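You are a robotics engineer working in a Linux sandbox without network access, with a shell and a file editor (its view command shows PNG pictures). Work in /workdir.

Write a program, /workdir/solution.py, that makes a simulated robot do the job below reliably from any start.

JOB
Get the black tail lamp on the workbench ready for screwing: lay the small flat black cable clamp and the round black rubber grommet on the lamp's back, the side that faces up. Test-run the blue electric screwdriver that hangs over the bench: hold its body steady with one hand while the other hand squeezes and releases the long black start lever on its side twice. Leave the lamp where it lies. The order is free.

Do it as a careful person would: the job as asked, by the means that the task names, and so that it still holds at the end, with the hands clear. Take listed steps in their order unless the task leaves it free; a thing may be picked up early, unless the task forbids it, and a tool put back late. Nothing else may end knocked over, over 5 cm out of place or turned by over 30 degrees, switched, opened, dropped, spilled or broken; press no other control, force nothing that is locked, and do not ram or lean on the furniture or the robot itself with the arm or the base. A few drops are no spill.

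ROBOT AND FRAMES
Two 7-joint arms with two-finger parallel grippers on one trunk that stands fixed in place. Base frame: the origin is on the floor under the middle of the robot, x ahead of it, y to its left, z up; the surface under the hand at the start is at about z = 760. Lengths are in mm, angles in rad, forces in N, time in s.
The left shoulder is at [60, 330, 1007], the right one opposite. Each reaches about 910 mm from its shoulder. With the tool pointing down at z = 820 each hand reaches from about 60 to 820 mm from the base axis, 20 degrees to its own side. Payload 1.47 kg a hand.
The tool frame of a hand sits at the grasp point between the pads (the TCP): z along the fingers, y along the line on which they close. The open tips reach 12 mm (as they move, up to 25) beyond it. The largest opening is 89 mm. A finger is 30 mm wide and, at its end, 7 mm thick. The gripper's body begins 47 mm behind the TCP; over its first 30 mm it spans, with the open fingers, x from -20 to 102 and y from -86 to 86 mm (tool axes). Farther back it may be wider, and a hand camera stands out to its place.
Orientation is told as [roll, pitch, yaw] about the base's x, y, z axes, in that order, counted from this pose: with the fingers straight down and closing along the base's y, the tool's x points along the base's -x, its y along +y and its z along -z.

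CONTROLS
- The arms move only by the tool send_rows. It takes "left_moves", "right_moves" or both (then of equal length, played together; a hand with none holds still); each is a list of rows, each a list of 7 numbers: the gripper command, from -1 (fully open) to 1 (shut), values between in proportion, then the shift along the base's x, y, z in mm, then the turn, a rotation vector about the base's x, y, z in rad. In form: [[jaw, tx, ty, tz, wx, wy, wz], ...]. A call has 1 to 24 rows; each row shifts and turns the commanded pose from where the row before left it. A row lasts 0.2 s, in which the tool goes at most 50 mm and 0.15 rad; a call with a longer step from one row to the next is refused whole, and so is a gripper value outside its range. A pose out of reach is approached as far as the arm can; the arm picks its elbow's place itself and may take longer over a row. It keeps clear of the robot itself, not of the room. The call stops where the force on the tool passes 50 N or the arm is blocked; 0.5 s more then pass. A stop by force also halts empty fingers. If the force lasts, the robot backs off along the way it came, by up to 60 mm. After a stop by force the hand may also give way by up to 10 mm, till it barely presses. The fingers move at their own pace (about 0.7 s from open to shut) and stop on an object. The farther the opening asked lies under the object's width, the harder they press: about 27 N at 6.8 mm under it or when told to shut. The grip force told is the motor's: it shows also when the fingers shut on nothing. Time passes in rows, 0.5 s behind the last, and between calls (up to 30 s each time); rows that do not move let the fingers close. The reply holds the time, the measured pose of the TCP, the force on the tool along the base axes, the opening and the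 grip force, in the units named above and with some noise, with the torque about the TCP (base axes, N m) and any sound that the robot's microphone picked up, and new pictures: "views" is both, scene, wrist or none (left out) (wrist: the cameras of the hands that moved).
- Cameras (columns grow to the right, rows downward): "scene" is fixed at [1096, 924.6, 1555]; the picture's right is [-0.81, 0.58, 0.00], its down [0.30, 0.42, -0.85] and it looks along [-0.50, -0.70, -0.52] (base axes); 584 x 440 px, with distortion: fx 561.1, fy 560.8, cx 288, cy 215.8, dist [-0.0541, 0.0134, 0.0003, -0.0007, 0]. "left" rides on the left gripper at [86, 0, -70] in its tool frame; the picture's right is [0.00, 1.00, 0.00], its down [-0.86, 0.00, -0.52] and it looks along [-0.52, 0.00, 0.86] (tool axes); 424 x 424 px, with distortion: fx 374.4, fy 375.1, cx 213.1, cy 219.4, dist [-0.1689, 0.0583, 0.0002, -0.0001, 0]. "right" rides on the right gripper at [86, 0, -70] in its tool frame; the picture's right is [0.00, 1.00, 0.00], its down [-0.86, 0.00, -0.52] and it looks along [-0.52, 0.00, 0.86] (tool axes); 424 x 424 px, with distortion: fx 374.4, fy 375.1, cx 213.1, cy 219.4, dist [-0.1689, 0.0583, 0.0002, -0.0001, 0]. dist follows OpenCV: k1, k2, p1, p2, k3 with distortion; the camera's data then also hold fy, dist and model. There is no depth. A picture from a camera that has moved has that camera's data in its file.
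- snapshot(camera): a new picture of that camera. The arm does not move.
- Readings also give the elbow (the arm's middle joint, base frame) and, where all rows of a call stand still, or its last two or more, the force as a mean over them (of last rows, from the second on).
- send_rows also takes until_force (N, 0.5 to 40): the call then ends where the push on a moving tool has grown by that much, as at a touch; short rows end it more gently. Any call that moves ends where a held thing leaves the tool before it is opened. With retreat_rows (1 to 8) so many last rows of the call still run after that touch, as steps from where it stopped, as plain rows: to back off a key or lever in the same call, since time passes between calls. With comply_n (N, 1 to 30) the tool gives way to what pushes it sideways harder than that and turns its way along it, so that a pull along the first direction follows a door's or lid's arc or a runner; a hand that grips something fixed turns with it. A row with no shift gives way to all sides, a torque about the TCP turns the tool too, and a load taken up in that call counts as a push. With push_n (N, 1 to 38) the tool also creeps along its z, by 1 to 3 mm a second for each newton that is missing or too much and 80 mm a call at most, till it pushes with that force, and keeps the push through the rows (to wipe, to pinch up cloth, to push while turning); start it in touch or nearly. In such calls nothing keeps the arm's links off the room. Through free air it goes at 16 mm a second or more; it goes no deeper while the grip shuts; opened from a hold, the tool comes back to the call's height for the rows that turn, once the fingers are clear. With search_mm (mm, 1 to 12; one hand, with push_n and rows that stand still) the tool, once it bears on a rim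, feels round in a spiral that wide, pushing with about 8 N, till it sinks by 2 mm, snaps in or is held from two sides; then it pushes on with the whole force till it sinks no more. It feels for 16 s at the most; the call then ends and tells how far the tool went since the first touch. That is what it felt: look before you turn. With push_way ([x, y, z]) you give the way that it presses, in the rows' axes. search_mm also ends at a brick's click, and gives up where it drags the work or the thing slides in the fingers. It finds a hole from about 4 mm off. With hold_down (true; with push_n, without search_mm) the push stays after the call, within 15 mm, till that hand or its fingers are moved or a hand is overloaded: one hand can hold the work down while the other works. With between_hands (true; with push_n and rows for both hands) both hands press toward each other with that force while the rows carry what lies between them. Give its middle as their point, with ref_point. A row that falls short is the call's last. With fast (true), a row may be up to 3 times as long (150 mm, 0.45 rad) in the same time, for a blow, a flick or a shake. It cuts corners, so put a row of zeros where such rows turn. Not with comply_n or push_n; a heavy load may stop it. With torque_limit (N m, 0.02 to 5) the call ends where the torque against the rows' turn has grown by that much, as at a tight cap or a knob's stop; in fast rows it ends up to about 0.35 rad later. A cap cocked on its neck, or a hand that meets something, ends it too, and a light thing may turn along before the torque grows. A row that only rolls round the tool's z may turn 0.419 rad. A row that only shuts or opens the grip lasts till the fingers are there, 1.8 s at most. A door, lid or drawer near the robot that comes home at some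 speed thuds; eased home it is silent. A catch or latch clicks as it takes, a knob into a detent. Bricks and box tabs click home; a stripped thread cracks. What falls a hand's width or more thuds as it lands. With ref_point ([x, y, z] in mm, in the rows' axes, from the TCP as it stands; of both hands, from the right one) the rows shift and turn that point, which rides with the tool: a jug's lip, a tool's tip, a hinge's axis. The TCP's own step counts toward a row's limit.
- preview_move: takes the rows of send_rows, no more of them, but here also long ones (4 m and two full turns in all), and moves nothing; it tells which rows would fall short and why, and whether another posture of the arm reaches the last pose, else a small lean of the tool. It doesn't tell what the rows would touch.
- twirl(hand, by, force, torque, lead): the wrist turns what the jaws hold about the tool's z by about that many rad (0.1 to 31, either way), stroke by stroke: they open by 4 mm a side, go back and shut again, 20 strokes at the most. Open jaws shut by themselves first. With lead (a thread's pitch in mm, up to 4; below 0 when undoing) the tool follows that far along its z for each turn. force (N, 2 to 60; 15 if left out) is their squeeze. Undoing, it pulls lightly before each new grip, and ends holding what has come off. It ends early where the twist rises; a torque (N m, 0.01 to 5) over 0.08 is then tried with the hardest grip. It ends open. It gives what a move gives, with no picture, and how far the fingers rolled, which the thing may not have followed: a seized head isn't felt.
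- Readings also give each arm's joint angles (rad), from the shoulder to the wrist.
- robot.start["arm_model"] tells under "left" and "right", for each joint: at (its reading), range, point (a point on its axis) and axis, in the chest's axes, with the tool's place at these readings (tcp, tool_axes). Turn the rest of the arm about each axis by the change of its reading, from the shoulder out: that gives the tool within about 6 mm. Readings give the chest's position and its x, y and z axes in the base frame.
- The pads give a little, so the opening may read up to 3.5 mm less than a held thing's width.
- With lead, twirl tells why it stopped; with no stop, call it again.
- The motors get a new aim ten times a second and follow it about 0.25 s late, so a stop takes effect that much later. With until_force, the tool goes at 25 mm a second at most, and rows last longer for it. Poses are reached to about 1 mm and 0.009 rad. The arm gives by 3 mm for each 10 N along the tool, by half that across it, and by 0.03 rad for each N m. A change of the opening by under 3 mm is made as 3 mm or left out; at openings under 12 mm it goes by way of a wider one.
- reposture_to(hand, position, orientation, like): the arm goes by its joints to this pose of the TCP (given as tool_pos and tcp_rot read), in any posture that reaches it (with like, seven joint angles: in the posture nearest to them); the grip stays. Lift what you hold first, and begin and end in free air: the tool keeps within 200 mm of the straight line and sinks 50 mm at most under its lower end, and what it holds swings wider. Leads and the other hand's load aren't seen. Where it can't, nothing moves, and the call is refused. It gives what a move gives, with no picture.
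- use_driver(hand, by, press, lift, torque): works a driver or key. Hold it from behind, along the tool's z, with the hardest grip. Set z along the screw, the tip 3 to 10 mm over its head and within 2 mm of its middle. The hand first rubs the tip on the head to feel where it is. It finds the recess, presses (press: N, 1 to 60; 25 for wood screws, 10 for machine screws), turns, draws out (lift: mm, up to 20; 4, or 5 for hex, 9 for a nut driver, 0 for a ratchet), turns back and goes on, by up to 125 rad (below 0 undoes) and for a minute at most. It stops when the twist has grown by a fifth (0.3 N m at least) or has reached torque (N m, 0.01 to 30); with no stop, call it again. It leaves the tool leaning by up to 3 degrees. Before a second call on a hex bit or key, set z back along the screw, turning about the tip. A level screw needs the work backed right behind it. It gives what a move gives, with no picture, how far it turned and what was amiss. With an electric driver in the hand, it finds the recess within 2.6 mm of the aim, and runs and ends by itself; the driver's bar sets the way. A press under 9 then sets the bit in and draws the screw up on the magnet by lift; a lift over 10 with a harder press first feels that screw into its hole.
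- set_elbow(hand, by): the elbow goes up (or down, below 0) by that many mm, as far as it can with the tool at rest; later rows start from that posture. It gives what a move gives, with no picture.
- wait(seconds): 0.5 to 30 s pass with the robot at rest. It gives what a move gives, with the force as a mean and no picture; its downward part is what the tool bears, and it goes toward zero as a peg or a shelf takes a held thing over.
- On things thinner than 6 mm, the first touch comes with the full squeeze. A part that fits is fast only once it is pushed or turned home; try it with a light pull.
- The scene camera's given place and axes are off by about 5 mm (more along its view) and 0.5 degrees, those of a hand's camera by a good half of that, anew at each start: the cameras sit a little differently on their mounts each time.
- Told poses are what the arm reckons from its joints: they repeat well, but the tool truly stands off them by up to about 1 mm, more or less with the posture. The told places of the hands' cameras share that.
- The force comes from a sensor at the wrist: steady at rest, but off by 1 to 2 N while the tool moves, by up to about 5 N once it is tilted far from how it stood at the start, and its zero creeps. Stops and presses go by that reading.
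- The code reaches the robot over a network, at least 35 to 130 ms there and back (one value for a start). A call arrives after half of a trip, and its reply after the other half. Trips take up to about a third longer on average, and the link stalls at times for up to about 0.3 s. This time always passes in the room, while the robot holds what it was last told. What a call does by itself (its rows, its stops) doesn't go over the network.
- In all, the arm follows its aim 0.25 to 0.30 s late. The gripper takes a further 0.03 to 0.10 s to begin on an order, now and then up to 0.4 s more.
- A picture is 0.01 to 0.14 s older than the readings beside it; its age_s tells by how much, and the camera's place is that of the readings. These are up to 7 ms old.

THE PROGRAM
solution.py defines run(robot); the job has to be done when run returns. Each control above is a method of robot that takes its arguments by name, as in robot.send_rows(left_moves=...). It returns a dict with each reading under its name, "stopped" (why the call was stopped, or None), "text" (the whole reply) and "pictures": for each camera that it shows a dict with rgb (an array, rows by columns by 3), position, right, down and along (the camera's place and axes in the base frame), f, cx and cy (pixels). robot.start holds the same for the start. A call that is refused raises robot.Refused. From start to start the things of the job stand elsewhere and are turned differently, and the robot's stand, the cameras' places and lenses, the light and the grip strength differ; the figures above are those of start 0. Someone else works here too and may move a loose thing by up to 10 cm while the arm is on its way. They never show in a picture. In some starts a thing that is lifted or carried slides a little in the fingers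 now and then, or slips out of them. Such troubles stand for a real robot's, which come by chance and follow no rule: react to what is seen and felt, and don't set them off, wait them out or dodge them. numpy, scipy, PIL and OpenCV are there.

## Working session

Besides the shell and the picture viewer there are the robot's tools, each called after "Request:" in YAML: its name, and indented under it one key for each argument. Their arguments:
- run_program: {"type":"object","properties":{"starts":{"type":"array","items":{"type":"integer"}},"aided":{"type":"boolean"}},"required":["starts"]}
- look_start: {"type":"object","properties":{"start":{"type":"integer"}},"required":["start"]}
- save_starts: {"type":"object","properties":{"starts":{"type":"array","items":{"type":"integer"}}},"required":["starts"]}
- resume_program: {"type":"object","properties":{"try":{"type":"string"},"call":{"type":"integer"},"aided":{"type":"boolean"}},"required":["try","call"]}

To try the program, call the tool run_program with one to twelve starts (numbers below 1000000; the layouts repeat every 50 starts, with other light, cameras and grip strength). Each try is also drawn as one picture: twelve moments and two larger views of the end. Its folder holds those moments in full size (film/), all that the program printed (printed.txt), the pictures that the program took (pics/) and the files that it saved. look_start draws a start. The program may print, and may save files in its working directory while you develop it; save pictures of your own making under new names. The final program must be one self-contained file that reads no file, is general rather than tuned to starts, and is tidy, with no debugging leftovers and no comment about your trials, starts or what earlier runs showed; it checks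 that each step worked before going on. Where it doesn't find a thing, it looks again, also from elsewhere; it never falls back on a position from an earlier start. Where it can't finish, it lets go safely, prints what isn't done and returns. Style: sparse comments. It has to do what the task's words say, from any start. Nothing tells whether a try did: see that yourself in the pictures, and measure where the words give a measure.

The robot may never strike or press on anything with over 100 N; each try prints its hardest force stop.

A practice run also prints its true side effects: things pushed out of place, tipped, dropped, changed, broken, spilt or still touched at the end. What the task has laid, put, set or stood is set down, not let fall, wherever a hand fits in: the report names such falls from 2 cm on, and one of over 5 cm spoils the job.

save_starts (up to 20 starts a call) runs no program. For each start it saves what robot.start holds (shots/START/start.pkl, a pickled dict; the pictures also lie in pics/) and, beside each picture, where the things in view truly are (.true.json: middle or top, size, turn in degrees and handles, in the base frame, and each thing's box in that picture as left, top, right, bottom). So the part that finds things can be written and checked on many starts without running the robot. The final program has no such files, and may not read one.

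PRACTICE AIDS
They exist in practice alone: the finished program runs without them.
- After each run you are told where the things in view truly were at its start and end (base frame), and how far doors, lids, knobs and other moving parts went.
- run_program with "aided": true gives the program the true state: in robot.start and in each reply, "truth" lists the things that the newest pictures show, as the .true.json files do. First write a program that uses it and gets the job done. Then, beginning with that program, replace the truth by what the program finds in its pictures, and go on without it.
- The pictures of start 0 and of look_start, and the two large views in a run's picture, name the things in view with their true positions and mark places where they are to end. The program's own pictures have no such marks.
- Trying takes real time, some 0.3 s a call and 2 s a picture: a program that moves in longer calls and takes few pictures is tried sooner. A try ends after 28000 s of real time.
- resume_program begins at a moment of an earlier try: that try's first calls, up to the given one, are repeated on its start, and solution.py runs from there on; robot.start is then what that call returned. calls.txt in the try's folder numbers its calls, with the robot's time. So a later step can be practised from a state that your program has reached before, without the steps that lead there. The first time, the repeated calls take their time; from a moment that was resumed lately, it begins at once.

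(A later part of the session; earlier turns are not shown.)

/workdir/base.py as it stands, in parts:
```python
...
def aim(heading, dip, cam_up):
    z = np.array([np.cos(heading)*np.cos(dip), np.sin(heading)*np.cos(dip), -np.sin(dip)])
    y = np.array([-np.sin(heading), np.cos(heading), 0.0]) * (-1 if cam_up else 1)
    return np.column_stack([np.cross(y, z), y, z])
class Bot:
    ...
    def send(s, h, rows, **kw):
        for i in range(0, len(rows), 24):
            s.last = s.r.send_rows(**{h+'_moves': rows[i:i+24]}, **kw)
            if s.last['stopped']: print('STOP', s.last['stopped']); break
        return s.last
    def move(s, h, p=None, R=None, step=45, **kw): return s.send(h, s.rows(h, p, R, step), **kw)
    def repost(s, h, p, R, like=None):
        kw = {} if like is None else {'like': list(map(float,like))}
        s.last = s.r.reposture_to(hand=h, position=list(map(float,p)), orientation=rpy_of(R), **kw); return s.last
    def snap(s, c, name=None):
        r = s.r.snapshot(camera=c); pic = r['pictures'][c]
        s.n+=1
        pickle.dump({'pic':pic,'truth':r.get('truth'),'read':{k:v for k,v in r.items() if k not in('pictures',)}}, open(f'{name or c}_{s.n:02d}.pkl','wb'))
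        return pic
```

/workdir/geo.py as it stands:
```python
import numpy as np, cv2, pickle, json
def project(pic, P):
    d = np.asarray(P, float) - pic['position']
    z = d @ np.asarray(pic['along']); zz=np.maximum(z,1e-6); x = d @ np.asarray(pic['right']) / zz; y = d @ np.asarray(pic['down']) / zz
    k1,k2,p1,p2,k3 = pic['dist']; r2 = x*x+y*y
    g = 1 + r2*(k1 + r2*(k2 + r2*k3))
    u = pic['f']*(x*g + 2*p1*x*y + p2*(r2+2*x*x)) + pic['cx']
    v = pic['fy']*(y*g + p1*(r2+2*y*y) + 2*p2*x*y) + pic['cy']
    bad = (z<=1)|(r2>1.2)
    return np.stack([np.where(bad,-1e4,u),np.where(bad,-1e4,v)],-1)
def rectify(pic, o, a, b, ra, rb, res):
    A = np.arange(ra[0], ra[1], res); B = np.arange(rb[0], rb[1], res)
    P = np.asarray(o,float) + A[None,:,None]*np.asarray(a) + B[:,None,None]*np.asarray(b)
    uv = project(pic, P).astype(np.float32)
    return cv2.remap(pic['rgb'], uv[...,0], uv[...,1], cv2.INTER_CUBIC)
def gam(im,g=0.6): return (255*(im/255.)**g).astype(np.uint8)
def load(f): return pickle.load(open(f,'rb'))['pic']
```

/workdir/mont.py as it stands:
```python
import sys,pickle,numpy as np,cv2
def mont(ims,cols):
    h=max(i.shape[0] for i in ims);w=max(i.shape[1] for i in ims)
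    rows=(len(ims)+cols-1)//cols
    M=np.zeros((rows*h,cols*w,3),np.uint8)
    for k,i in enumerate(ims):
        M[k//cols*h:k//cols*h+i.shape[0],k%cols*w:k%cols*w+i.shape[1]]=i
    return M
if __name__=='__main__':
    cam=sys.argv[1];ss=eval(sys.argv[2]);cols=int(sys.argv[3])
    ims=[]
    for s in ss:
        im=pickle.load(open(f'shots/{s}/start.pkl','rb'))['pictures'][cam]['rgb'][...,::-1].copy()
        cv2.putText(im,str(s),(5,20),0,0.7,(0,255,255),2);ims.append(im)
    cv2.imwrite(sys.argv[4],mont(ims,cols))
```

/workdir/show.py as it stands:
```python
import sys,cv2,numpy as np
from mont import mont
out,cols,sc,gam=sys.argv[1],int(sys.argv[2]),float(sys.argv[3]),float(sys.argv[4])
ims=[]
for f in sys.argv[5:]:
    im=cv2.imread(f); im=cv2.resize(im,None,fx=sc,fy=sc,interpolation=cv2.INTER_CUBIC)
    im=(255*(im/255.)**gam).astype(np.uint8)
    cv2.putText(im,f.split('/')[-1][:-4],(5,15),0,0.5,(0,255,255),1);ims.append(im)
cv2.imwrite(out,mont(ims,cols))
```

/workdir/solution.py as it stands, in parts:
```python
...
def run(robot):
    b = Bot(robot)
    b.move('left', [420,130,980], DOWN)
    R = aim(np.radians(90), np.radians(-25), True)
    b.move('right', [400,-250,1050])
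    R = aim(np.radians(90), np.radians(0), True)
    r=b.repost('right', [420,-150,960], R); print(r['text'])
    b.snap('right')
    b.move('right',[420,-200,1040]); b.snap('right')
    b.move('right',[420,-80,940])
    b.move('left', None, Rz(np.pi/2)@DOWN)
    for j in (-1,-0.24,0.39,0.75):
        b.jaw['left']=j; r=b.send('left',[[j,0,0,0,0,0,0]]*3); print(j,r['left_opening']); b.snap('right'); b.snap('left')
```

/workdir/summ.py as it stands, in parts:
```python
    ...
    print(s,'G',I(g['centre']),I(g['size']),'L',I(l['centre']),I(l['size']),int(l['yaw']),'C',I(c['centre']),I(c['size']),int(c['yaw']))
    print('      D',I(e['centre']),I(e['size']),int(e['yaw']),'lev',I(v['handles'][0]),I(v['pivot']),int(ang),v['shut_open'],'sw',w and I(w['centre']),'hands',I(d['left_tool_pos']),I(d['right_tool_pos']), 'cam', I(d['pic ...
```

View /workdir/v/a.png

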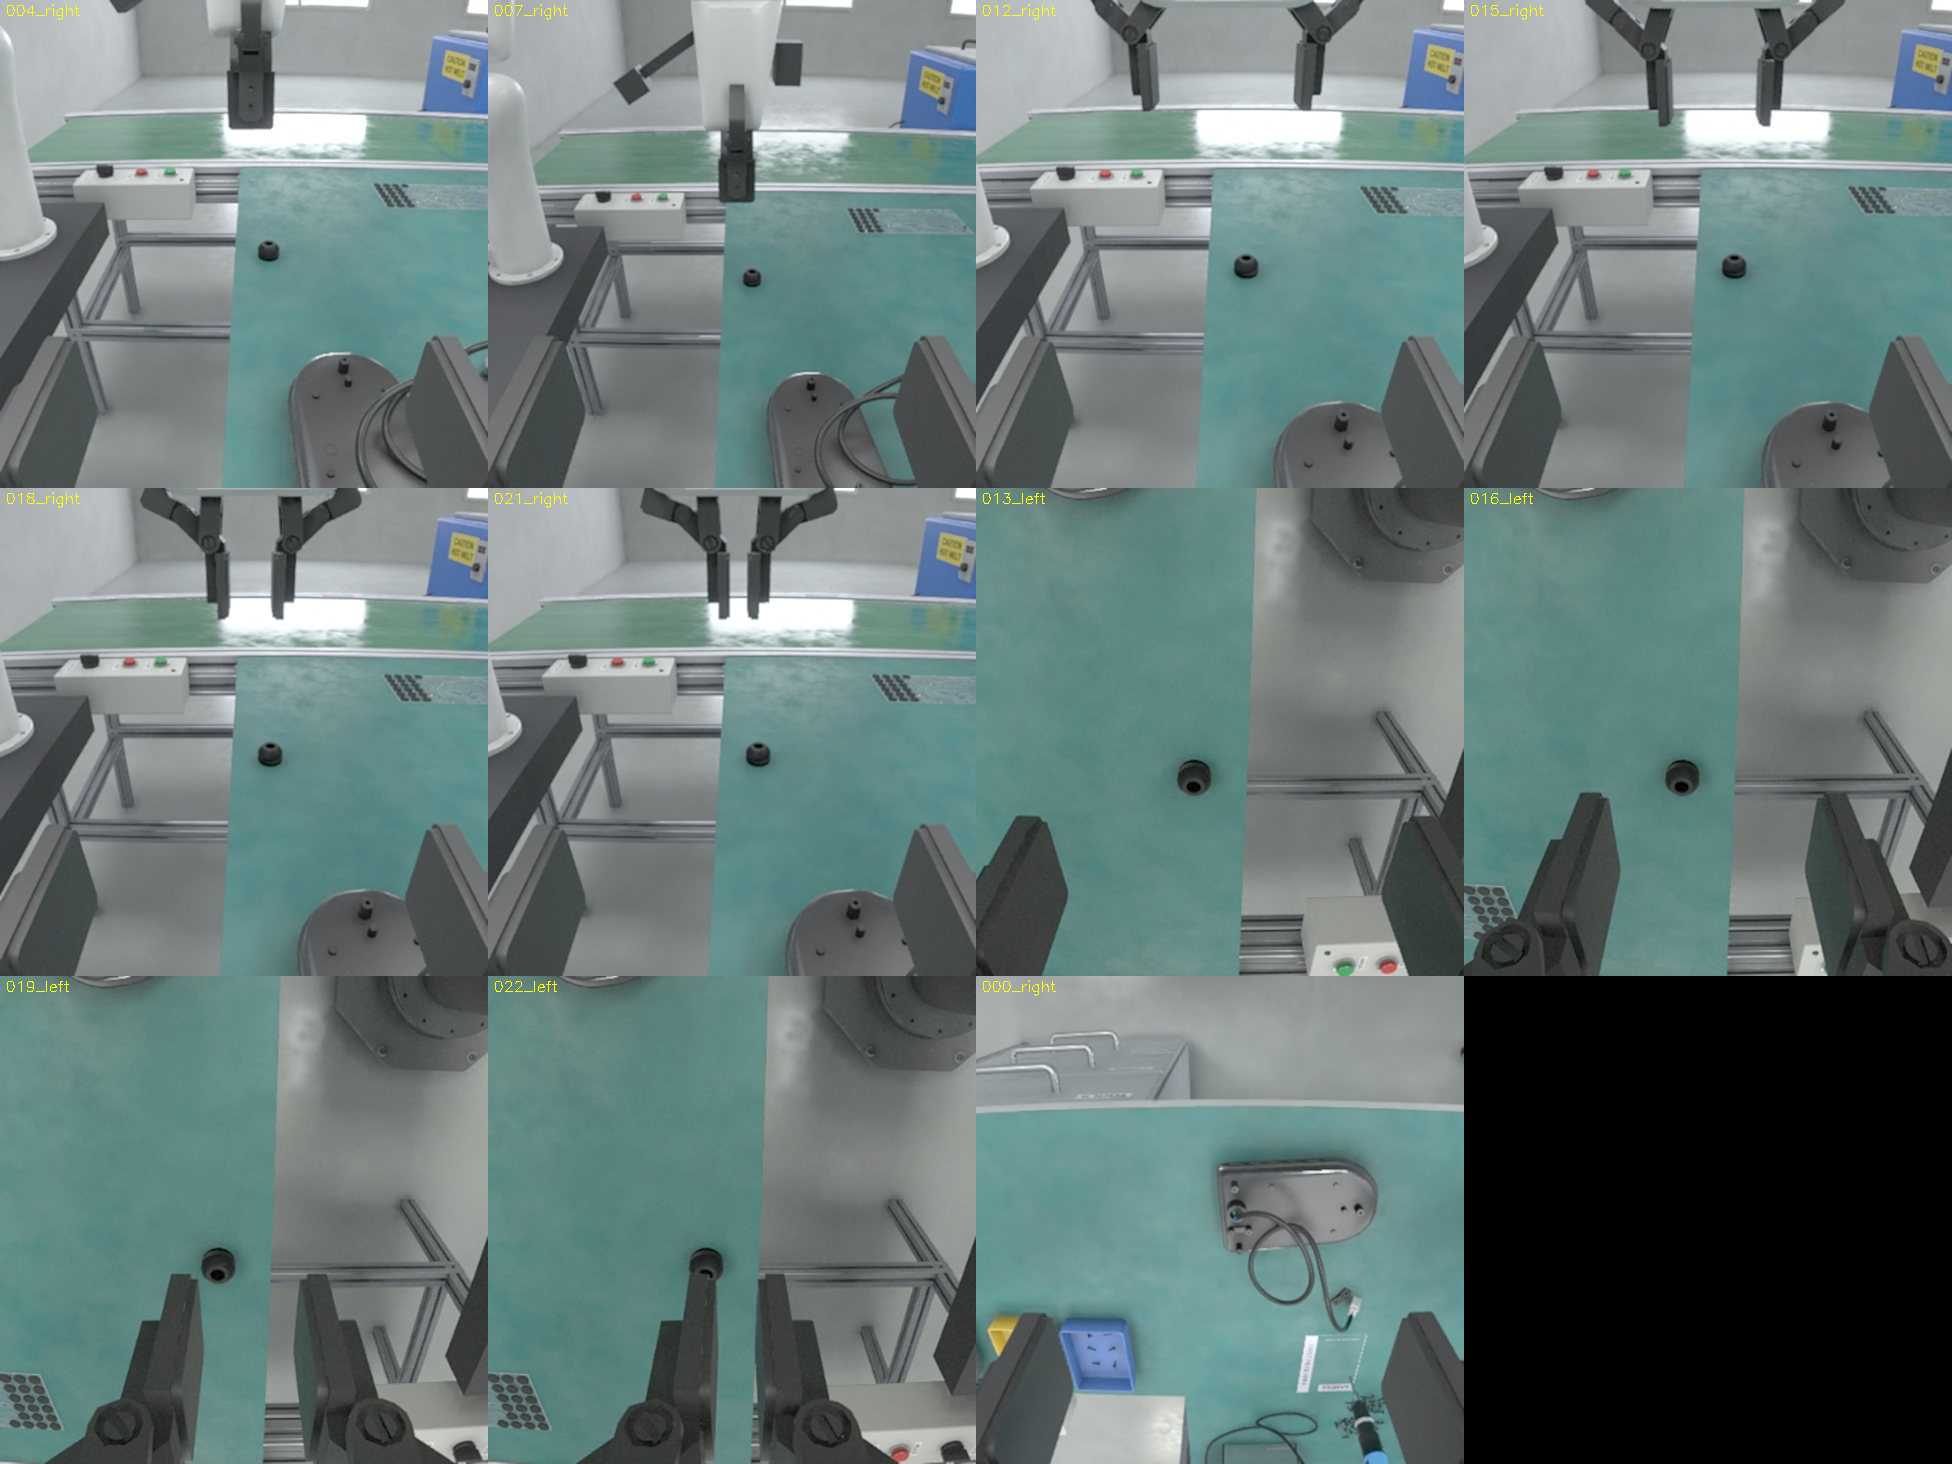

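```bash
cd /workdir; ls runs/004_start3/*.pkl; python3 - <<'E'
from geo import *
from mont import mont
ims=[]
for f,zt in (('right_03',0),('right_05',0),('right_07',0),('right_02',1)):
    d=pickle.load(open(f'runs/004_start3/{f}.pkl','rb')); pic=d['pic']; p=np.array(d['read']['left_tool_pos']); print(p,d['read']['left_opening'])
    im=gam(rectify(pic,p,[1,0,0],[0,0,-1],(-110,110),(-130,40),0.25))[...,::-1].copy()
    for z in range(-130,40,10):
        y=int((z+130)*4); cv2.line(im,(0,y),(880 if z==0 else 20,y),(0,0,255)); cv2.putText(im,str(z),(22,y+4),0,0.4,(0,0,255))
    for x in range(-110,110,10): cv2.line(im,((x+110)*4,0 if x==0 else 660),((x+110)*4,680),(0,255,255)); cv2.putText(im,str(x),((x+110)*4,655),0,0.4,(0,0,255))
    ims.append(im)
cv2.imwrite('v/a.png',mont(ims,2))
E
cat base.py > solution.py; cat >> solution.py <<'E'
def brief(tag,r,h):
    print(tag, r['t'], r[h+'_tool_pos'], 'F',r[h+'_force'],'T',r[h+'_torque'],'open',r[h+'_opening'],r[h+'_gripper_force'],'q',r[h+'_joint angles'], r['stopped'], [ (k,r[k]) for k in r if 'sound' in k or 'hear' in k])
    if 'truth' in r: print('     ',[(t['name'],t['centre'],t.get('now')) for t in r['truth'] if 'driver' in t['name']])
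def jaw(w): return float(np.clip(1-2*w/88.8,-1,1))
def run(robot):
    b = Bot(robot)
    D = np.array([t['centre'] for t in robot.start['truth'] if t['name']=='electric screwdriver'][0])
    RL = aim(np.radians(-43), np.radians(10), True); RR = aim(np.radians(47), np.radians(10), True)
    PL = np.r_[D[:2],877]-8*RL[:,2]; PR = np.r_[D[:2]+3*np.array([.73,-.68]),920]-8*RR[:,2]
    brief('L',b.repost('left', PL-200*RL[:,2]+[0,0,60], RL, [0.2,0.1,-0.17,2.3,2.1,0.9,-2.5]),'left')
    brief('R',b.repost('right', PR-200*RR[:,2]+[0,0,30], RR, [0.5,0.1,0,2.2,2.3,0.9,-2.5]),'right')
    b.snap('left'); b.snap('right')
    b.jaw={'left':jaw(55),'right':jaw(58)}
    brief('L',b.move('left', PL-70*RL[:,2], RL),'left')
    brief('L',b.move('left', PL, RL, step=20),'left'); b.snap('left'); b.snap('right')
    b.jaw['left']=1.0
    brief('L',b.send('left',[[1,0,0,0,0,0,0]]*3),'left'); b.snap('right')
    brief('R',b.move('right', PR-70*RR[:,2], RR),'right'); b.snap('right')
    brief('R',b.move('right', PR, RR, step=20),'right'); b.snap('right'); b.snap('left'); b.snap('scene')
    for i in range(2):
        r=b.send('right',[[jaw(22),0,0,0,0,0,0]]*4); brief('sq',r,'right'); print(r['text']); b.snap('right')
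        r=b.send('right',[[jaw(48),0,0,0,0,0,0]]*4); brief('rel',r,'right'); print(r['text']); b.snap('right')
    b.jaw['right']=jaw(58)
    brief('R',b.move('right', PR-150*RR[:,2], RR, step=25),'right')
    b.jaw['left']=jaw(55)
    brief('L',b.send('left',[[jaw(55),0,0,0,0,0,0]]*3),'left')
    brief('L',b.move('left', PL-150*RL[:,2]+[0,0,20], RL, step=25),'left'); b.snap('right')
E
```

```text
runs/004_start3/left_04.pkl
runs/004_start3/left_06.pkl
runs/004_start3/left_08.pkl
runs/004_start3/left_10.pkl
runs/004_start3/right_01.pkl
runs/004_start3/right_02.pkl
runs/004_start3/right_03.pkl
runs/004_start3/right_05.pkl
runs/004_start3/right_07.pkl
runs/004_start3/right_09.pklTraceback (most recent call last):
  File "<stdin>", line 5, in <module>
KeyError: 'left_tool_pos'
```

View /workdir/v/a.png

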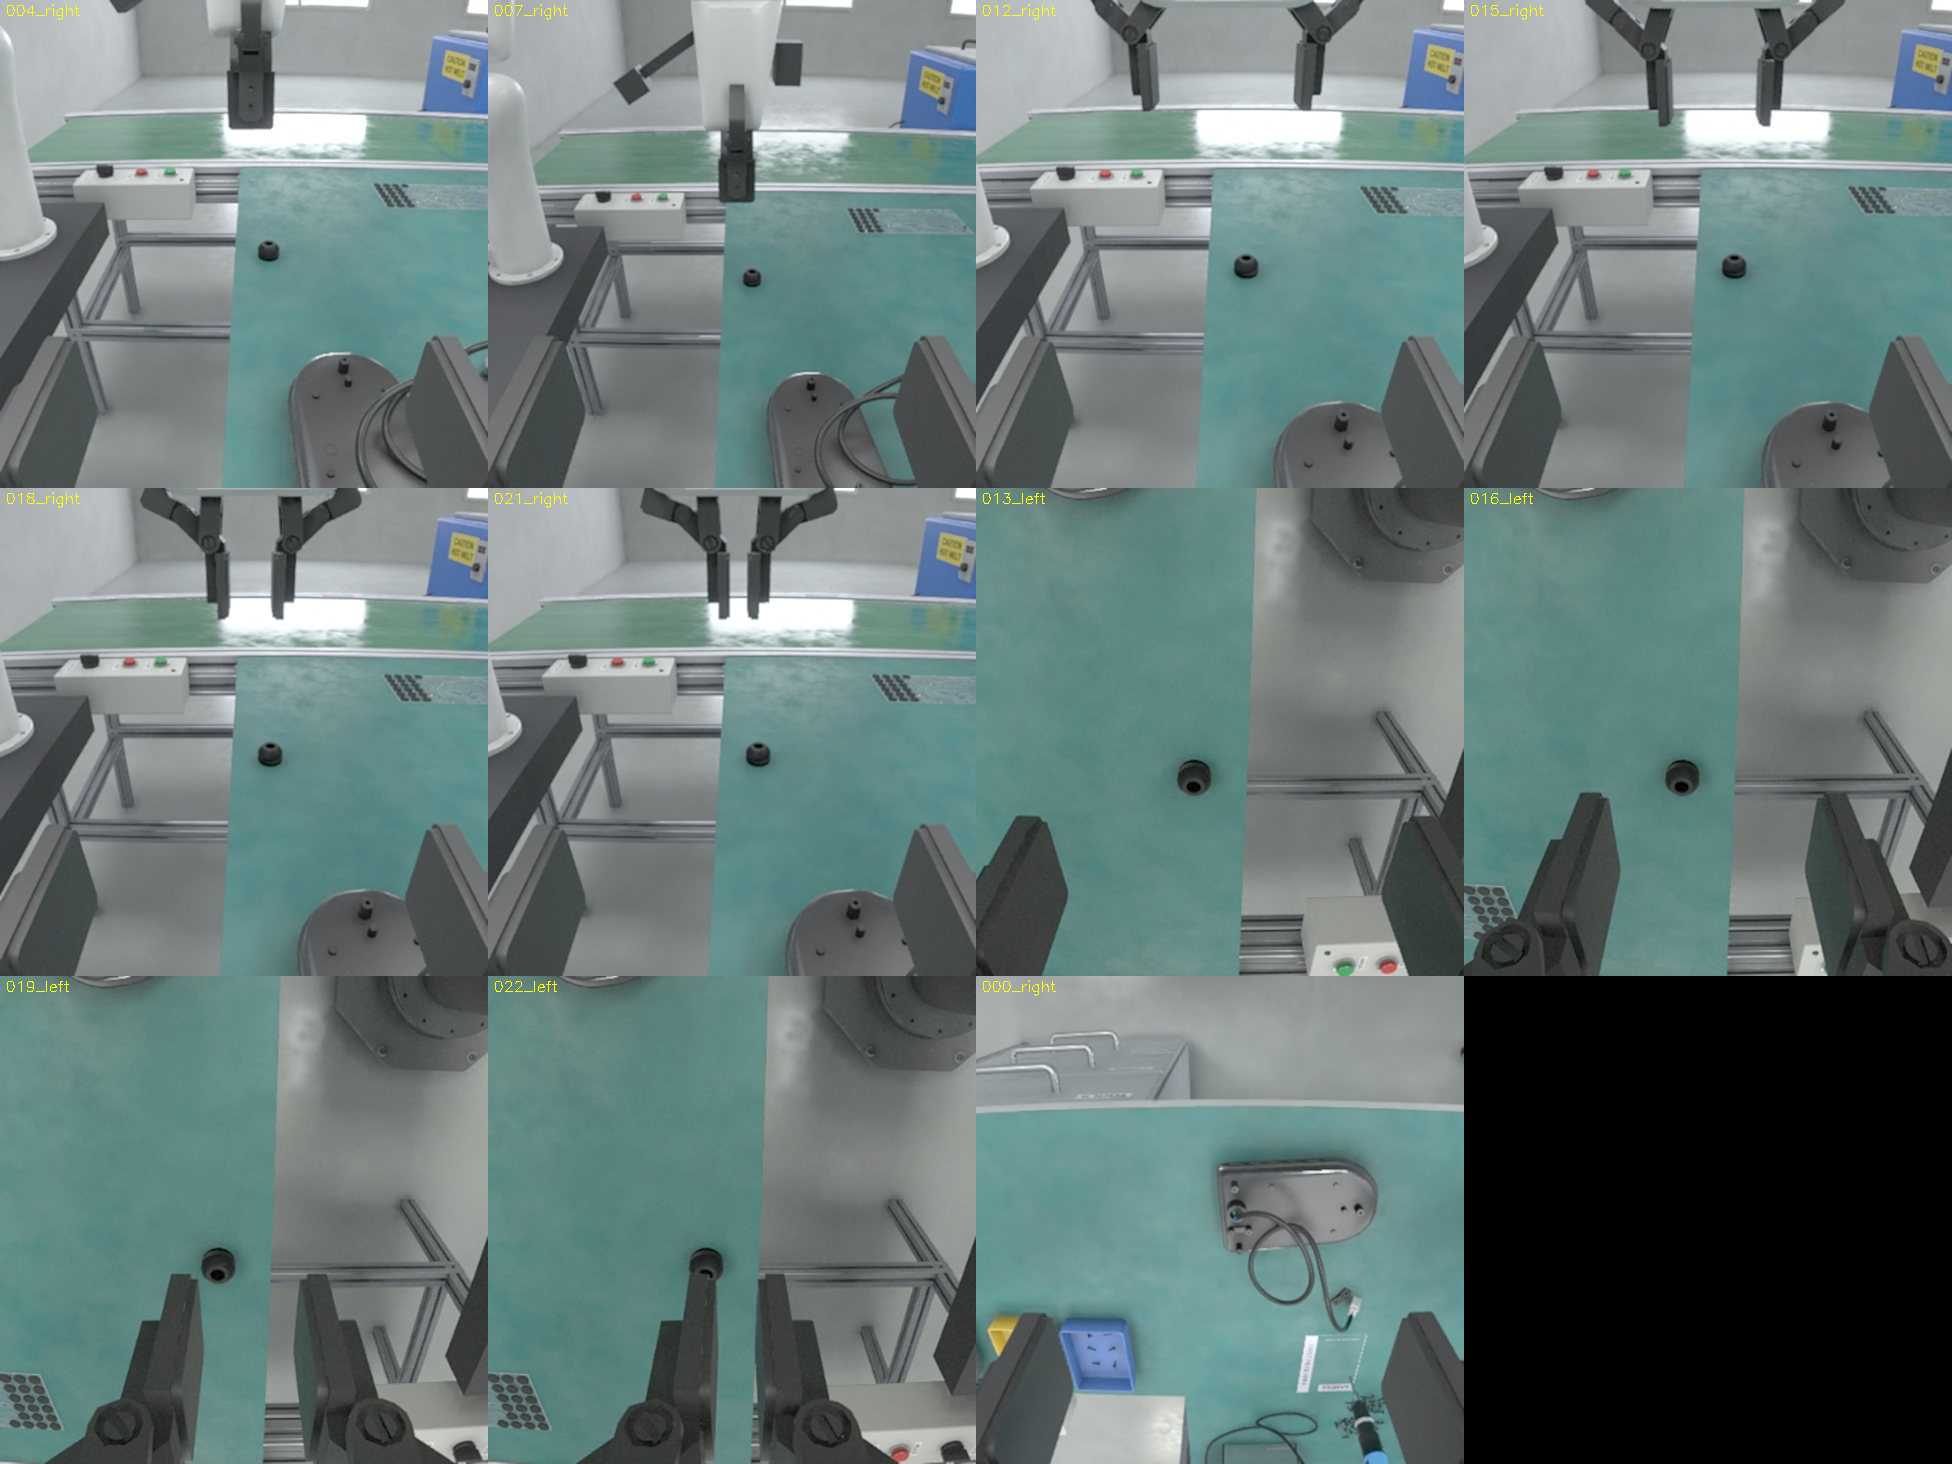

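Request:
run_program:
  starts: [0]
  aided: true

```text
start 0: the program ran to its end; ended at 29 s after 28 calls; force stops 0; side effects: none; picture: runs/005_start0/film.png
truly, at the start (base frame, mm): rubber grommet middle [401.0, -56.0, 769.0], turned 53.0 degrees; black tail lamp middle [562.0, 271.0, 784.0], turned -40.0 degrees; black cable clamp middle [566.0, 141.0, 763.0], turned 100.0 degrees; electric screwdriver middle [733.0, 120.0, 944.0], turned -95.0 degrees; driver start lever middle [747.0, 108.0, 927.0], turned to -0.0 degrees (shut 0.0, open 4.0); direction switch middle [739.0, 136.0, 971.0], slid to 0.0 (shut 0.0, open 7.0)
truly, at the end (base frame, mm): rubber grommet middle [401.0, -56.0, 769.0], turned 53.0 degrees; black tail lamp middle [562.0, 271.0, 784.0], turned -40.0 degrees; black cable clamp middle [566.0, 141.0, 763.0], turned 100.0 degrees; electric screwdriver middle [733.0, 120.0, 944.0], turned -95.0 degrees; driver start lever middle [746.0, 108.0, 927.0], turned to -0.0 degrees (shut 0.0, open 4.0); torque ring middle [731.0, 118.0, 834.0], turned to 90.0 degrees (shut 0.0, open 180.0); driver bit middle [731.0, 118.0, 805.0], turned to 22133.5 degrees (shut 0.0, open 360.0); lamp lead middle [788.0, 248.0, 802.0]; black screw middle [796.0, 154.0, 762.0], turned 170.0 degrees; black screw middle [808.0, 169.0, 762.0], turned -153.0 degrees; black screw middle [814.0, 193.0, 762.0], turned 173.0 degrees; black screw middle [805.0, 155.0, 762.0], turned 112.0 degrees; black screw middle [816.0, 183.0, 762.0], turned 110.0 degrees; black screw middle [818.0, 175.0, 762.0], turned -45.0 degrees; black screw middle [806.0, 146.0, 762.0], turned 110.0 degrees; black screw middle [819.0, 165.0, 762.0],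 turned -27.0 degrees
truly, parts that move: driver start lever turns from 0 (shut) to 4 (open) degrees: -0 at the start, -0 to 4 on the way, -0 at the end; direction switch slides from 0 (shut) to 7 (open) mm: 0 at the start, 0 to 0 on the way, 0 at the end; torque ring turns from 0 (shut) to 180 (open) degrees: 90 at the start, 90 to 90 on the way, 90 at the end; driver bit turns from 0 (shut) to 360 (open) degrees: 0 at the start, 0 to 22133.5 on the way, 22133.5 at the end
]
right_force: [-0.7, -0.4, -1.2]
right_mean force: [-0.54, 0.08, -1.17]
right_torque: [0.17, -0.14, 0.19]
right_opening: 32.3
right_gripper_force: 24.5
right_joint angles: [0.606, 0.808, -0.082, 1.405, 2.583, 0.545, -2.635]
right_elbow: [265.9, -191.8, 1171.9]
right joints allow a turn about the tool's z of: [6.283, -1.571]
chest position: [-0.0, 0.0, 1007.0]
chest axes: [[1.0, 0.0, 0.0], [0.0, 1.0, 0.0], [0.0, 0.0, 1.0]]
heard: click
rel 23.3 [729.1, 111.9, 920.7] F [-0.8, 0.6, -0.9] T [0.06, -0.12, -0.12] open 48.3 0.1 q [0.609, 0.808, -0.086, 1.405, 2.588, 0.546, -2.646] None []
      [('electric screwdriver', [733.0, 119.0, 945.0], None), ('driver start lever', [747.0, 107.0, 927.0], -0.0), ('driver bit', [734.0, 119.0, 805.0], 22133.5)]
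t: 23.3
left_tool_pos: [727.4, 124.6, 878.3]
left_tcp_rot: [0.0, 1.396, 2.391]
left_force: [-1.3, 2.5, 1.9]
left_mean force: [-1.34, 2.69, 1.88]
left_torque: [0.12, 0.12, -0.17]
left_opening: 27.3
left_gripper_force: 26.9
left_joint angles: [0.255, 0.621, -0.119, 1.883, 2.367, 0.93, -2.648]
left_elbow: [267.9, 282.2, 1215.0]
right_tool_pos: [729.1, 111.9, 920.7]
right_tcp_rot: [0.036, 1.396, -2.285]
right_force: [-0.8, 0.6, -0.9]
right_mean force: [-0.62, 0.33, -1.11]
right_torque: [0.06, -0.12, -0.12]
right_opening: 48.3
right_gripper_force: 0.1
right_joint angles: [0.609, 0.808, -0.086, 1.405, 2.588, 0.546, -2.646]
right_elbow: [265.9, -191.8, 1171.9]
right joints allow a turn about the tool's z of: [6.283, -1.571]
chest position: [-0.0, 0.0, 1007.0]
chest axes: [[1.0, 0.0, 0.0], [0.0, 1.0, 0.0], [0.0, 0.0, 1.0]]
R 25.1 [628.8, 4.7, 947.2] F [-0.6, 0.7, -1.1] T [0.09, -0.15, -0.11] open 58.4 0.1 q [0.552, 0.344, -0.117, 2.08, 2.58, 0.761, -2.74] None []
      [('electric screwdriver', [733.0, 119.0, 945.0], None), ('driver start lever', [747.0, 107.0, 927.0], -0.0), ('driver bit', [734.0, 119.0, 805.0], 22133.5)]
L 26.5 [727.4, 124.5, 878.2] F [-1.1, 2.7, 1.7] T [0.1, 0.1, -0.21] open 54.4 0.1 q [0.255, 0.621, -0.119, 1.883, 2.367, 0.93, -2.648] None []
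      [('electric screwdriver', [733.0, 120.0, 944.0], None), ('driver start lever', [747.0, 107.0, 927.0], -0.0), ('driver bit', [731.0, 117.0, 805.0], 22133.5)]
L 28.5 [618.6, 225.3, 924.4] F [-1.0, 2.6, 1.6] T [0.08, 0.09, -0.21] open 54.4 0.0 q [0.133, 0.23, -0.215, 2.351, 2.161, 1.075, -2.642] None []
      [('electric screwdriver', [733.0, 120.0, 944.0], None), ('driver start lever', [746.0, 108.0, 927.0], -0.0), ('driver bit', [731.0, 117.0, 805.0], 22133.5)]
```

```bash
cd /workdir; grep -E "^(L|R|sq|rel|heard|     )" runs/005_start0/printed.txt | cut -c1-220; python3 - <<'E'
from geo import *
from mont import mont
ims=[]
for f,zt in (('right_03',0),('right_05',0),('right_07',0),('right_02',1)):
    d=pickle.load(open(f'runs/004_start3/{f}.pkl','rb')); pic=d['pic']; p=np.array([420,130,980.]); print(d['read'])
    im=gam(rectify(pic,p,[1,0,0],[0,0,-1],(-110,110),(-130,40),0.25))[...,::-1].copy()
    for z in range(-130,40,10):
        y=int((z+130)*4); cv2.line(im,(0,y),(880 if z==0 else 20,y),(0,0,255)); cv2.putText(im,str(z),(22,y+4),0,0.4,(0,0,255))
    for x in range(-110,110,10): cv2.line(im,((x+110)*4,0 if x==0 else 660),((x+110)*4,680),(0,255,255)); cv2.putText(im,str(x),((x+110)*4,655),0,0.4,(0,0,255))
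    ims.append(im)
cv2.imwrite('v/a.png',mont(ims,2))
E
P=runs/005_start0/pics; python3 show.py v/b.png 4 1 0.6 $(ls $P/*.png | tail -n +4)
```

```text
L 3.5 [582.8, 260.1, 972.8] F [-1.5, 2.9, 1.8] T [0.1, 0.1, -0.2] open 88.8 0.1 q [0.178, 0.016, -0.356, 2.464, 2.002, 1.054, -2.536] None []
      [('electric screwdriver', [733.0, 120.0, 944.0], None), ('driver start lever', [747.0, 108.0, 927.0], -0.0), ('driver bit', [732.0, 118.0, 805.0], 0.0)]
R 7.1 [595.5, -31.8, 986.1] F [-0.9, 0.2, -1.2] T [0.11, -0.16, -0.09] open 88.8 0.0 q [0.574, 0.14, -0.176, 2.241, 2.491, 0.738, -2.684] None []
      [('electric screwdriver', [733.0, 120.0, 944.0], None), ('driver start lever', [747.0, 108.0, 927.0], -0.0), ('driver bit', [732.0, 118.0, 805.0], 0.0)]
L 9.3 [676.8, 173.5, 891.1] F [-1.1, 2.6, 1.4] T [0.07, 0.07, -0.2] open 54.8 0.1 q [0.197, 0.457, -0.155, 2.121, 2.299, 1.025, -2.67] None []
      [('electric screwdriver', [733.0, 120.0, 944.0], None), ('driver start lever', [747.0, 108.0, 927.0], -0.0), ('driver bit', [732.0, 118.0, 805.0], 0.0)]
L 10.9 [727.5, 125.3, 878.0] F [-1.2, 2.9, 1.7] T [0.09, 0.09, -0.24] open 54.8 0.1 q [0.253, 0.621, -0.12, 1.883, 2.365, 0.932, -2.648] None []
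      [('electric screwdriver', [733.0, 120.0, 944.0], None), ('driver start lever', [747.0, 108.0, 927.0], -0.0), ('driver bit', [732.0, 118.0, 805.0], 0.0)]
L 13.4 [727.9, 124.8, 878.1] F [-1.3, 2.9, 1.9] T [0.08, 0.1, -0.22] open 27.3 26.9 q [0.255, 0.623, -0.119, 1.88, 2.367, 0.93, -2.646] None []
      [('electric screwdriver', [734.0, 120.0, 944.0], None), ('driver start lever', [748.0, 107.0, 927.0], -0.0), ('driver bit', [734.0, 119.0, 805.0], 0.0)]
R 14.8 [683.4, 61.4, 933.7] F [-0.5, 0.4, -0.6] T [0.04, -0.1, -0.09] open 58.0 0.0 q [0.571, 0.578, -0.084, 1.754, 2.604, 0.661, -2.705] None []
      [('electric screwdriver', [733.0, 119.0, 945.0], None), ('driver start lever', [747.0, 107.0, 927.0], -0.0), ('driver bit', [733.0, 118.0, 805.0], 0.0)]
R 16.2 [728.9, 112.0, 920.7] F [-0.9, 0.1, -1.0] T [0.09, -0.14, -0.08] open 58.0 0.1 q [0.609, 0.808, -0.086, 1.405, 2.592, 0.543, -2.644] None []
      [('electric screwdriver', [733.0, 119.0, 945.0], None), ('driver start lever', [747.0, 107.0, 927.0], -0.0), ('driver bit', [734.0, 119.0, 805.0], 0.0)]
sq 18.2 [729.2, 112.0, 920.8] F [-0.9, -0.2, -1.0] T [0.11, 0.02, -0.06] open 32.3 25.6 q [0.607, 0.808, -0.084, 1.403, 2.588, 0.543, -2.641] None [('heard', 'click')]
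      [('electric screwdriver', [733.0, 120.0, 945.0], None), ('driver start lever', [746.0, 108.0, 927.0], 4.0), ('driver bit', [734.0, 119.0, 805.0], 8014.1)]
heard: click
rel 19.8 [729.2, 111.9, 920.8] F [-0.6, 0.5, -0.9] T [0.07, -0.13, -0.09] open 48.3 0.0 q [0.607, 0.808, -0.084, 1.403, 2.588, 0.543, -2.641] None []
      [('electric screwdriver', [733.0, 119.0, 945.0], None), ('driver start lever', [747.0, 107.0, 927.0], -0.0), ('driver bit', [734.0, 119.0, 805.0], 11096.5)]
sq 21.7 [729.1, 111.9, 920.7] F [-0.7, -0.4, -1.2] T [0.17, -0.14, 0.19] open 32.3 24.5 q [0.606, 0.808, -0.082, 1.405, 2.583, 0.545, -2.635] None [('heard', 'click')]
      [('electric screwdriver', [733.0, 120.0, 945.0], None), ('driver start lever', [746.0, 108.0, 927.0], 4.0), ('driver bit', [734.0, 119.0, 805.0], 19229.8)]
heard: click
rel 23.3 [729.1, 111.9, 920.7] F [-0.8, 0.6, -0.9] T [0.06, -0.12, -0.12] open 48.3 0.1 q [0.609, 0.808, -0.086, 1.405, 2.588, 0.546, -2.646] None []
      [('electric screwdriver', [733.0, 119.0, 945.0], None), ('driver start lever', [747.0, 107.0, 927.0], -0.0), ('driver bit', [734.0, 119.0, 805.0], 22133.5)]
R 25.1 [628.8, 4.7, 947.2] F [-0.6, 0.7, -1.1] T [0.09, -0.15, -0.11] open 58.4 0.1 q [0.552, 0.344, -0.117, 2.08, 2.58, 0.761, -2.74] None []
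      [('electric screwdriver', [733.0, 119.0, 945.0], None), ('driver start lever', [747.0, 107.0, 927.0], -0.0), ('driver bit', [734.0, 119.0, 805.0], 22133.5)]
L 26.5 [727.4, 124.5, 878.2] F [-1.1, 2.7, 1.7] T [0.1, 0.1, -0.21] open 54.4 0.1 q [0.255, 0.621, -0.119, 1.883, 2.367, 0.93, -2.648] None []
      [('electric screwdriver', [733.0, 120.0, 944.0], None), ('driver start lever', [747.0, 107.0, 927.0], -0.0), ('driver bit', [731.0, 117.0, 805.0], 22133.5)]
L 28.5 [618.6, 225.3, 924.4] F [-1.0, 2.6, 1.6] T [0.08, 0.09, -0.21] open 54.4 0.0 q [0.133, 0.23, -0.215, 2.351, 2.161, 1.075, -2.642] None []
      [('electric screwdriver', [733.0, 120.0, 944.0], None), ('driver start lever', [746.0, 108.0, 927.0], -0.0), ('driver bit', [731.0, 117.0, 805.0], 22133.5)]
{'stopped': None, 'text': 'taken', 'taken': '', 'truth': [{'name': 'rubber grommet', 'centre': [443.0, 251.0, 769.0], 'size': [28.0, 28.0, 19.0], 'yaw': 60.0, 'tilt': 0, 'foot_top_z': [760.0, 779.0]}, {'name': 'black tail lamp', 'centre': [498.0, -36.0, 784.0], 'size': [100.0, 166.0, 48.0], 'yaw': -175.0, 'tilt': 0, 'foot_top_z': [760.0, 808.0]}, {'name': 'black cable clamp', 'centre': [639.0, 33.0, 763.0], 'size': [11.0, 28.0, 6.0], 'yaw': 53.0, 'tilt': 0, 'foot_top_z': [760.0, 766.0]}, {'name': 'electric screwdriver', 'centre': [783.0, 70.0, 944.0], 'size': [28.0, 27.0, 189.0], 'yaw': -95.0, 'tilt': 1, 'foot_top_z': [849.0, 1039.0]}, {'name': 'driver start lever', 'centre': [797.0, 57.0, 927.0], 'handles': [[798.0, 56.0, 912.0]], 'moves': 'turns', 'axis': [0.67, 0.74, -0.02], 'pivot': [795.0, 59.0, 950.0], 'now': -0.0, 'shut_open': [0.0, 4.0]}, {'name': 'lamp lead', 'centre': [556.0, -38.0, 823.0], 'corners': [[644.0, 34.0, 803.0], [646.0, 41.0, 790.0], [482.0, -74.0, 832.0], [494.0, -103.0, 808.0]], 'top_z':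 846.0}, {'name': 'white connector', 'centre': [647.0, 48.0, 775.0], 'size': [15.0, 12.0, 28.0], 'yaw': -12.0, 'tilt': 25, 'foot_top_z': [760.0, 791.0]}, {'name': 'torque ring', 'centre': [782.0, 68.0, 834.0], 'handles': [[782.0, 68.0, 836.0]], 'moves': 'turns', 'axis': [0.01, 0.02, 1.0], 'pivot': [781.0, 67.0, 772.0], 'now': 90.0, 'shut_open': [0.0, 180.0]}, {'name': 'driver bit', 'centre': [782.0, 67.0, 805.0], 'moves': 'turns', 'axis': [-0.01, -0.02, -1.0], 'pivot': [781.0, 67.0, 772.0], 'now': 0.0, 'shut_open': [0.0, 360.0]}, {'name': 'blue parts tray', 'centre': [735.0, -285.0, 774.0], 'size': [85.0, 120.0, 28.0], 'yaw': -90.0, 'tilt': 0, 'foot_top_z': [760.0, 788.0]}, {'name': 'round foam pad', 'centre': [647.0, 407.0, 762.0], 'size': [14.0, 14.0, 2.0], 'yaw': -102.0, 'tilt': 0, 'foot_top_z': [761.0, 763.0]}, {'name': 'round foam pad', 'centre': [664.0, 407.0, 762.0], 'size': [14.0, 14.0, 2.0], 'yaw': -102.0, 'tilt': 0, 'foot_top_z': [761.0, 763.0]}, {'name': 'round foam pad', 'centre': [647.0, 424.0, 762.0], 'size': [14.0, 14.0, 2.0], 'yaw': -102.0, 'tilt': 0, 'foot_top_z': [761.0, 763.0]}, {'name': 'round foam pad', 'centre': [681.0, 407.0, 762.0], 'size': [14.0, 14.0, 2.0], 'yaw': -102.0, 'tilt': 0, 'foot_top_z': [761.0, 763.0]}, {'name': 'round foam pad', 'centre': [664.0, 424.0, 762.0], 'size': [14.0, 14.0, 2.0], 'yaw': -102.0, 'tilt': 0, 'foot_top_z': [761.0, 763.0]}, {'name': 'round foam pad', 'centre': [647.0, 441.0, 762.0], 'size': [14.0, 14.0, 2.0], 'yaw': -102.0, 'tilt': 0, 'foot_top_z': [761.0, 763.0]}]}
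{'stopped': None, 'text': 'taken', 'taken': '', 'truth': [{'name': 'rubber grommet', 'centre': [443.0, 251.0, 769.0], 'size': [28.0, 28.0, 19.0], 'yaw': 60.0, 'tilt': 0, 'foot_top_z': [760.0, 779.0]}, {'name': 'black tail lamp', 'centre': [498.0, -36.0, 784.0], 'size': [100.0, 166.0, 48.0], 'yaw': -175.0, 'tilt': 0, 'foot_top_z': [760.0, 808.0]}, {'name': 'black cable clamp', 'centre': [639.0, 33.0, 763.0], 'size': [11.0, 28.0, 6.0], 'yaw': 53.0, 'tilt': 0, 'foot_top_z': [760.0, 766.0]}, {'name': 'electric screwdriver', 'centre': [783.0, 70.0, 944.0], 'size': [28.0, 27.0, 189.0], 'yaw': -95.0, 'tilt': 1, 'foot_top_z': [849.0, 1039.0]}, {'name': 'driver start lever', 'centre': [797.0, 57.0, 927.0], 'handles': [[798.0, 56.0, 912.0]], 'moves': 'turns', 'axis': [0.67, 0.74, -0.02], 'pivot': [795.0, 59.0, 950.0], 'now': -0.0, 'shut_open': [0.0, 4.0]}, {'name': 'lamp lead', 'centre': [556.0, -38.0, 823.0], 'corners': [[644.0, 34.0, 803.0], [646.0, 41.0, 790.0], [482.0, -74.0, 832.0], [494.0, -103.0, 808.0]], 'top_z': 846.0}, {'name': 'white connector', 'centre': [647.0, 48.0, 775.0], 'size': [15.0, 12.0, 28.0], 'yaw': -12.0, 'tilt': 25, 'foot_top_z': [760.0, 791.0]}, {'name': 'torque ring', 'centre': [782.0, 68.0, 834.0], 'handles': [[782.0, 68.0, 836.0]], 'moves': 'turns', 'axis': [0.01, 0.02, 1.0], 'pivot': [781.0, 67.0, 772.0], 'now': 90.0, 'shut_open': [0.0, 180.0]}, {'name': 'driver bit', 'centre': [782.0, 67.0, 805.0], 'moves': 'turns', 'axis': [-0.01, -0.02, -1.0], 'pivot': [781.0, 67.0, 772.0], 'now': 0.0, 'shut_open': [0.0, 360.0]}, {'name': 'blue parts tray', 'centre': [735.0, -285.0, 774.0], 'size': [85.0, 120.0, 28.0], 'yaw': -90.0, 'tilt': 0, 'foot_top_z': [760.0, 788.0]}, {'name': 'round foam pad', 'centre': [647.0, 407.0, 762.0], 'size': [14.0, 14.0, 2.0], 'yaw':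 -102.0, 'tilt': 0, 'foot_top_z': [761.0, 763.0]}, {'name': 'round foam pad', 'centre': [664.0, 407.0, 762.0], 'size': [14.0, 14.0, 2.0], 'yaw': -102.0, 'tilt': 0, 'foot_top_z': [761.0, 763.0]}, {'name': 'round foam pad', 'centre': [647.0, 424.0, 762.0], 'size': [14.0, 14.0, 2.0], 'yaw': -102.0, 'tilt': 0, 'foot_top_z': [761.0, 763.0]}, {'name': 'round foam pad', 'centre': [681.0, 407.0, 762.0], 'size': [14.0, 14.0, 2.0], 'yaw': -102.0, 'tilt': 0, 'foot_top_z': [761.0, 763.0]}, {'name': 'round foam pad', 'centre': [664.0, 424.0, 762.0], 'size': [14.0, 14.0, 2.0], 'yaw': -102.0, 'tilt': 0, 'foot_top_z': [761.0, 763.0]}, {'name': 'round foam pad', 'centre': [647.0, 441.0, 762.0], 'size': [14.0, 14.0, 2.0], 'yaw': -102.0, 'tilt': 0, 'foot_top_z': [761.0, 763.0]}]}
{'stopped': None, 'text': 'taken', 'taken': '', 'truth': [{'name': 'rubber grommet', 'centre': [443.0, 251.0, 769.0], 'size': [28.0, 28.0, 19.0], 'yaw': 60.0, 'tilt': 0, 'foot_top_z': [760.0, 779.0]}, {'name': 'black tail lamp', 'centre': [498.0, -36.0, 784.0], 'size': [100.0, 166.0, 48.0], 'yaw': -175.0, 'tilt': 0, 'foot_top_z': [760.0, 808.0]}, {'name': 'black cable clamp', 'centre': [639.0, 33.0, 763.0], 'size': [11.0, 28.0, 6.0], 'yaw': 53.0, 'tilt': 0, 'foot_top_z': [760.0, 766.0]}, {'name': 'electric screwdriver', 'centre': [783.0, 70.0, 944.0], 'size': [28.0, 27.0, 189.0], 'yaw': -95.0, 'tilt': 1, 'foot_top_z': [849.0, 1039.0]}, {'name': 'driver start lever', 'centre': [797.0, 57.0, 927.0], 'handles': [[798.0, 56.0, 912.0]], 'moves': 'turns', 'axis': [0.67, 0.74, -0.02], 'pivot': [795.0, 59.0, 950.0], 'now': -0.0, 'shut_open': [0.0, 4.0]}, {'name': 'lamp lead', 'centre': [556.0, -38.0, 823.0], 'corners': [[644.0, 34.0, 803.0], [646.0, 41.0, 790.0], [482.0, -74.0, 832.0], [494.0, -103.0, 808.0]], 'top_z': 846.0},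 {'name': 'white connector', 'centre': [647.0, 48.0, 775.0], 'size': [15.0, 12.0, 28.0], 'yaw': -12.0, 'tilt': 25, 'foot_top_z': [760.0, 791.0]}, {'name': 'torque ring', 'centre': [782.0, 68.0, 834.0], 'handles': [[782.0, 68.0, 836.0]], 'moves': 'turns', 'axis': [0.01, 0.02, 1.0], 'pivot': [781.0, 67.0, 772.0], 'now': 90.0, 'shut_open': [0.0, 180.0]}, {'name': 'driver bit', 'centre': [782.0, 67.0, 805.0], 'moves': 'turns', 'axis': [-0.01, -0.02, -1.0], 'pivot': [781.0, 67.0, 772.0], 'now': 0.0, 'shut_open': [0.0, 360.0]}, {'name': 'blue parts tray', 'centre': [735.0, -285.0, 774.0], 'size': [85.0, 120.0, 28.0], 'yaw': -90.0, 'tilt': 0, 'foot_top_z': [760.0, 788.0]}, {'name': 'round foam pad', 'centre': [647.0, 407.0, 762.0], 'size': [14.0, 14.0, 2.0], 'yaw': -102.0, 'tilt': 0, 'foot_top_z': [761.0, 763.0]}, {'name': 'round foam pad', 'centre': [664.0, 407.0, 762.0], 'size': [14.0, 14.0, 2.0], 'yaw': -102.0, 'tilt': 0, 'foot_top_z': [761.0, 763.0]}, {'name': 'round foam pad', 'centre': [647.0, 424.0, 762.0], 'size': [14.0, 14.0, 2.0], 'yaw': -102.0, 'tilt': 0, 'foot_top_z': [761.0, 763.0]}, {'name': 'round foam pad', 'centre': [681.0, 407.0, 762.0], 'size': [14.0, 14.0, 2.0], 'yaw': -102.0, 'tilt': 0, 'foot_top_z': [761.0, 763.0]}, {'name': 'round foam pad', 'centre': [664.0, 424.0, 762.0], 'size': [14.0, 14.0, 2.0], 'yaw': -102.0, 'tilt': 0, 'foot_top_z': [761.0, 763.0]}, {'name': 'round foam pad', 'centre': [647.0, 441.0, 762.0], 'size': [14.0, 14.0, 2.0], 'yaw': -102.0, 'tilt': 0, 'foot_top_z': [761.0, 763.0]}]}
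{'stopped': None, 'text': 'taken', 'taken': '', 'truth': [{'name': 'rubber grommet', 'centre': [443.0, 251.0, 769.0], 'size': [28.0, 28.0, 19.0], 'yaw': 60.0, 'tilt': 0, 'foot_top_z': [760.0, 779.0]}, {'name': 'black tail lamp', 'centre': [498.0, -36.0, 784.0], 'size': [100.0, 166.0, 48.0], 'yaw': -175.0, 'tilt': 0, 'foot_top_z': [760.0, 808.0]}, {'name': 'black cable clamp', 'centre': [639.0, 33.0, 763.0], 'size': [11.0, 28.0, 6.0], 'yaw': 53.0, 'tilt': 0, 'foot_top_z': [760.0, 766.0]}, {'name': 'electric screwdriver', 'centre': [783.0, 70.0, 944.0], 'size': [28.0, 27.0, 189.0], 'yaw': -95.0, 'tilt': 1, 'foot_top_z': [849.0, 1039.0]}, {'name': 'driver start lever', 'centre': [797.0, 57.0, 927.0], 'handles': [[798.0, 56.0, 912.0]], 'moves': 'turns', 'axis': [0.67, 0.74, -0.02], 'pivot': [795.0, 59.0, 950.0], 'now': -0.0, 'shut_open': [0.0, 4.0]}, {'name': 'lamp lead', 'centre': [556.0, -38.0, 823.0], 'corners': [[644.0, 34.0, 803.0], [646.0, 41.0, 790.0], [482.0, -74.0, 832.0], [494.0, -103.0, 808.0]], 'top_z': 846.0}, {'name': 'white connector', 'centre': [647.0, 48.0, 775.0], 'size': [15.0, 12.0, 28.0], 'yaw': -12.0, 'tilt': 25, 'foot_top_z': [760.0, 791.0]}, {'name': 'torque ring', 'centre': [782.0, 68.0, 834.0], 'handles': [[782.0, 68.0, 836.0]], 'moves': 'turns', 'axis': [0.01, 0.02, 1.0], 'pivot': [781.0, 67.0, 772.0], 'now': 90.0, 'shut_open': [0.0, 180.0]}, {'name': 'driver bit', 'centre': [782.0, 67.0, 805.0], 'moves': 'turns', 'axis': [-0.01, -0.02, -1.0], 'pivot': [781.0, 67.0, 772.0], 'now': 0.0, 'shut_open': [0.0, 360.0]}, {'name': 'round foam pad', 'centre': [647.0, 407.0, 762.0], 'size': [14.0, 14.0, 2.0], 'yaw': -102.0, 'tilt': 0, 'foot_top_z': [761.0, 763.0]}, {'name': 'blue parts tray', 'centre': [735.0, -285.0, 774.0], 'size': [85.0, 120.0, 28.0], 'yaw':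 -90.0, 'tilt': 0, 'foot_top_z': [760.0, 788.0]}, {'name': 'round foam pad', 'centre': [664.0, 407.0, 762.0], 'size': [14.0, 14.0, 2.0], 'yaw': -102.0, 'tilt': 0, 'foot_top_z': [761.0, 763.0]}, {'name': 'round foam pad', 'centre': [647.0, 424.0, 762.0], 'size': [14.0, 14.0, 2.0], 'yaw': -102.0, 'tilt': 0, 'foot_top_z': [761.0, 763.0]}, {'name': 'round foam pad', 'centre': [681.0, 407.0, 762.0], 'size': [14.0, 14.0, 2.0], 'yaw': -102.0, 'tilt': 0, 'foot_top_z': [761.0, 763.0]}, {'name': 'round foam pad', 'centre': [664.0, 424.0, 762.0], 'size': [14.0, 14.0, 2.0], 'yaw': -102.0, 'tilt': 0, 'foot_top_z': [761.0, 763.0]}, {'name': 'round foam pad', 'centre': [647.0, 441.0, 762.0], 'size': [14.0, 14.0, 2.0], 'yaw': -102.0, 'tilt': 0, 'foot_top_z': [761.0, 763.0]}]}
```

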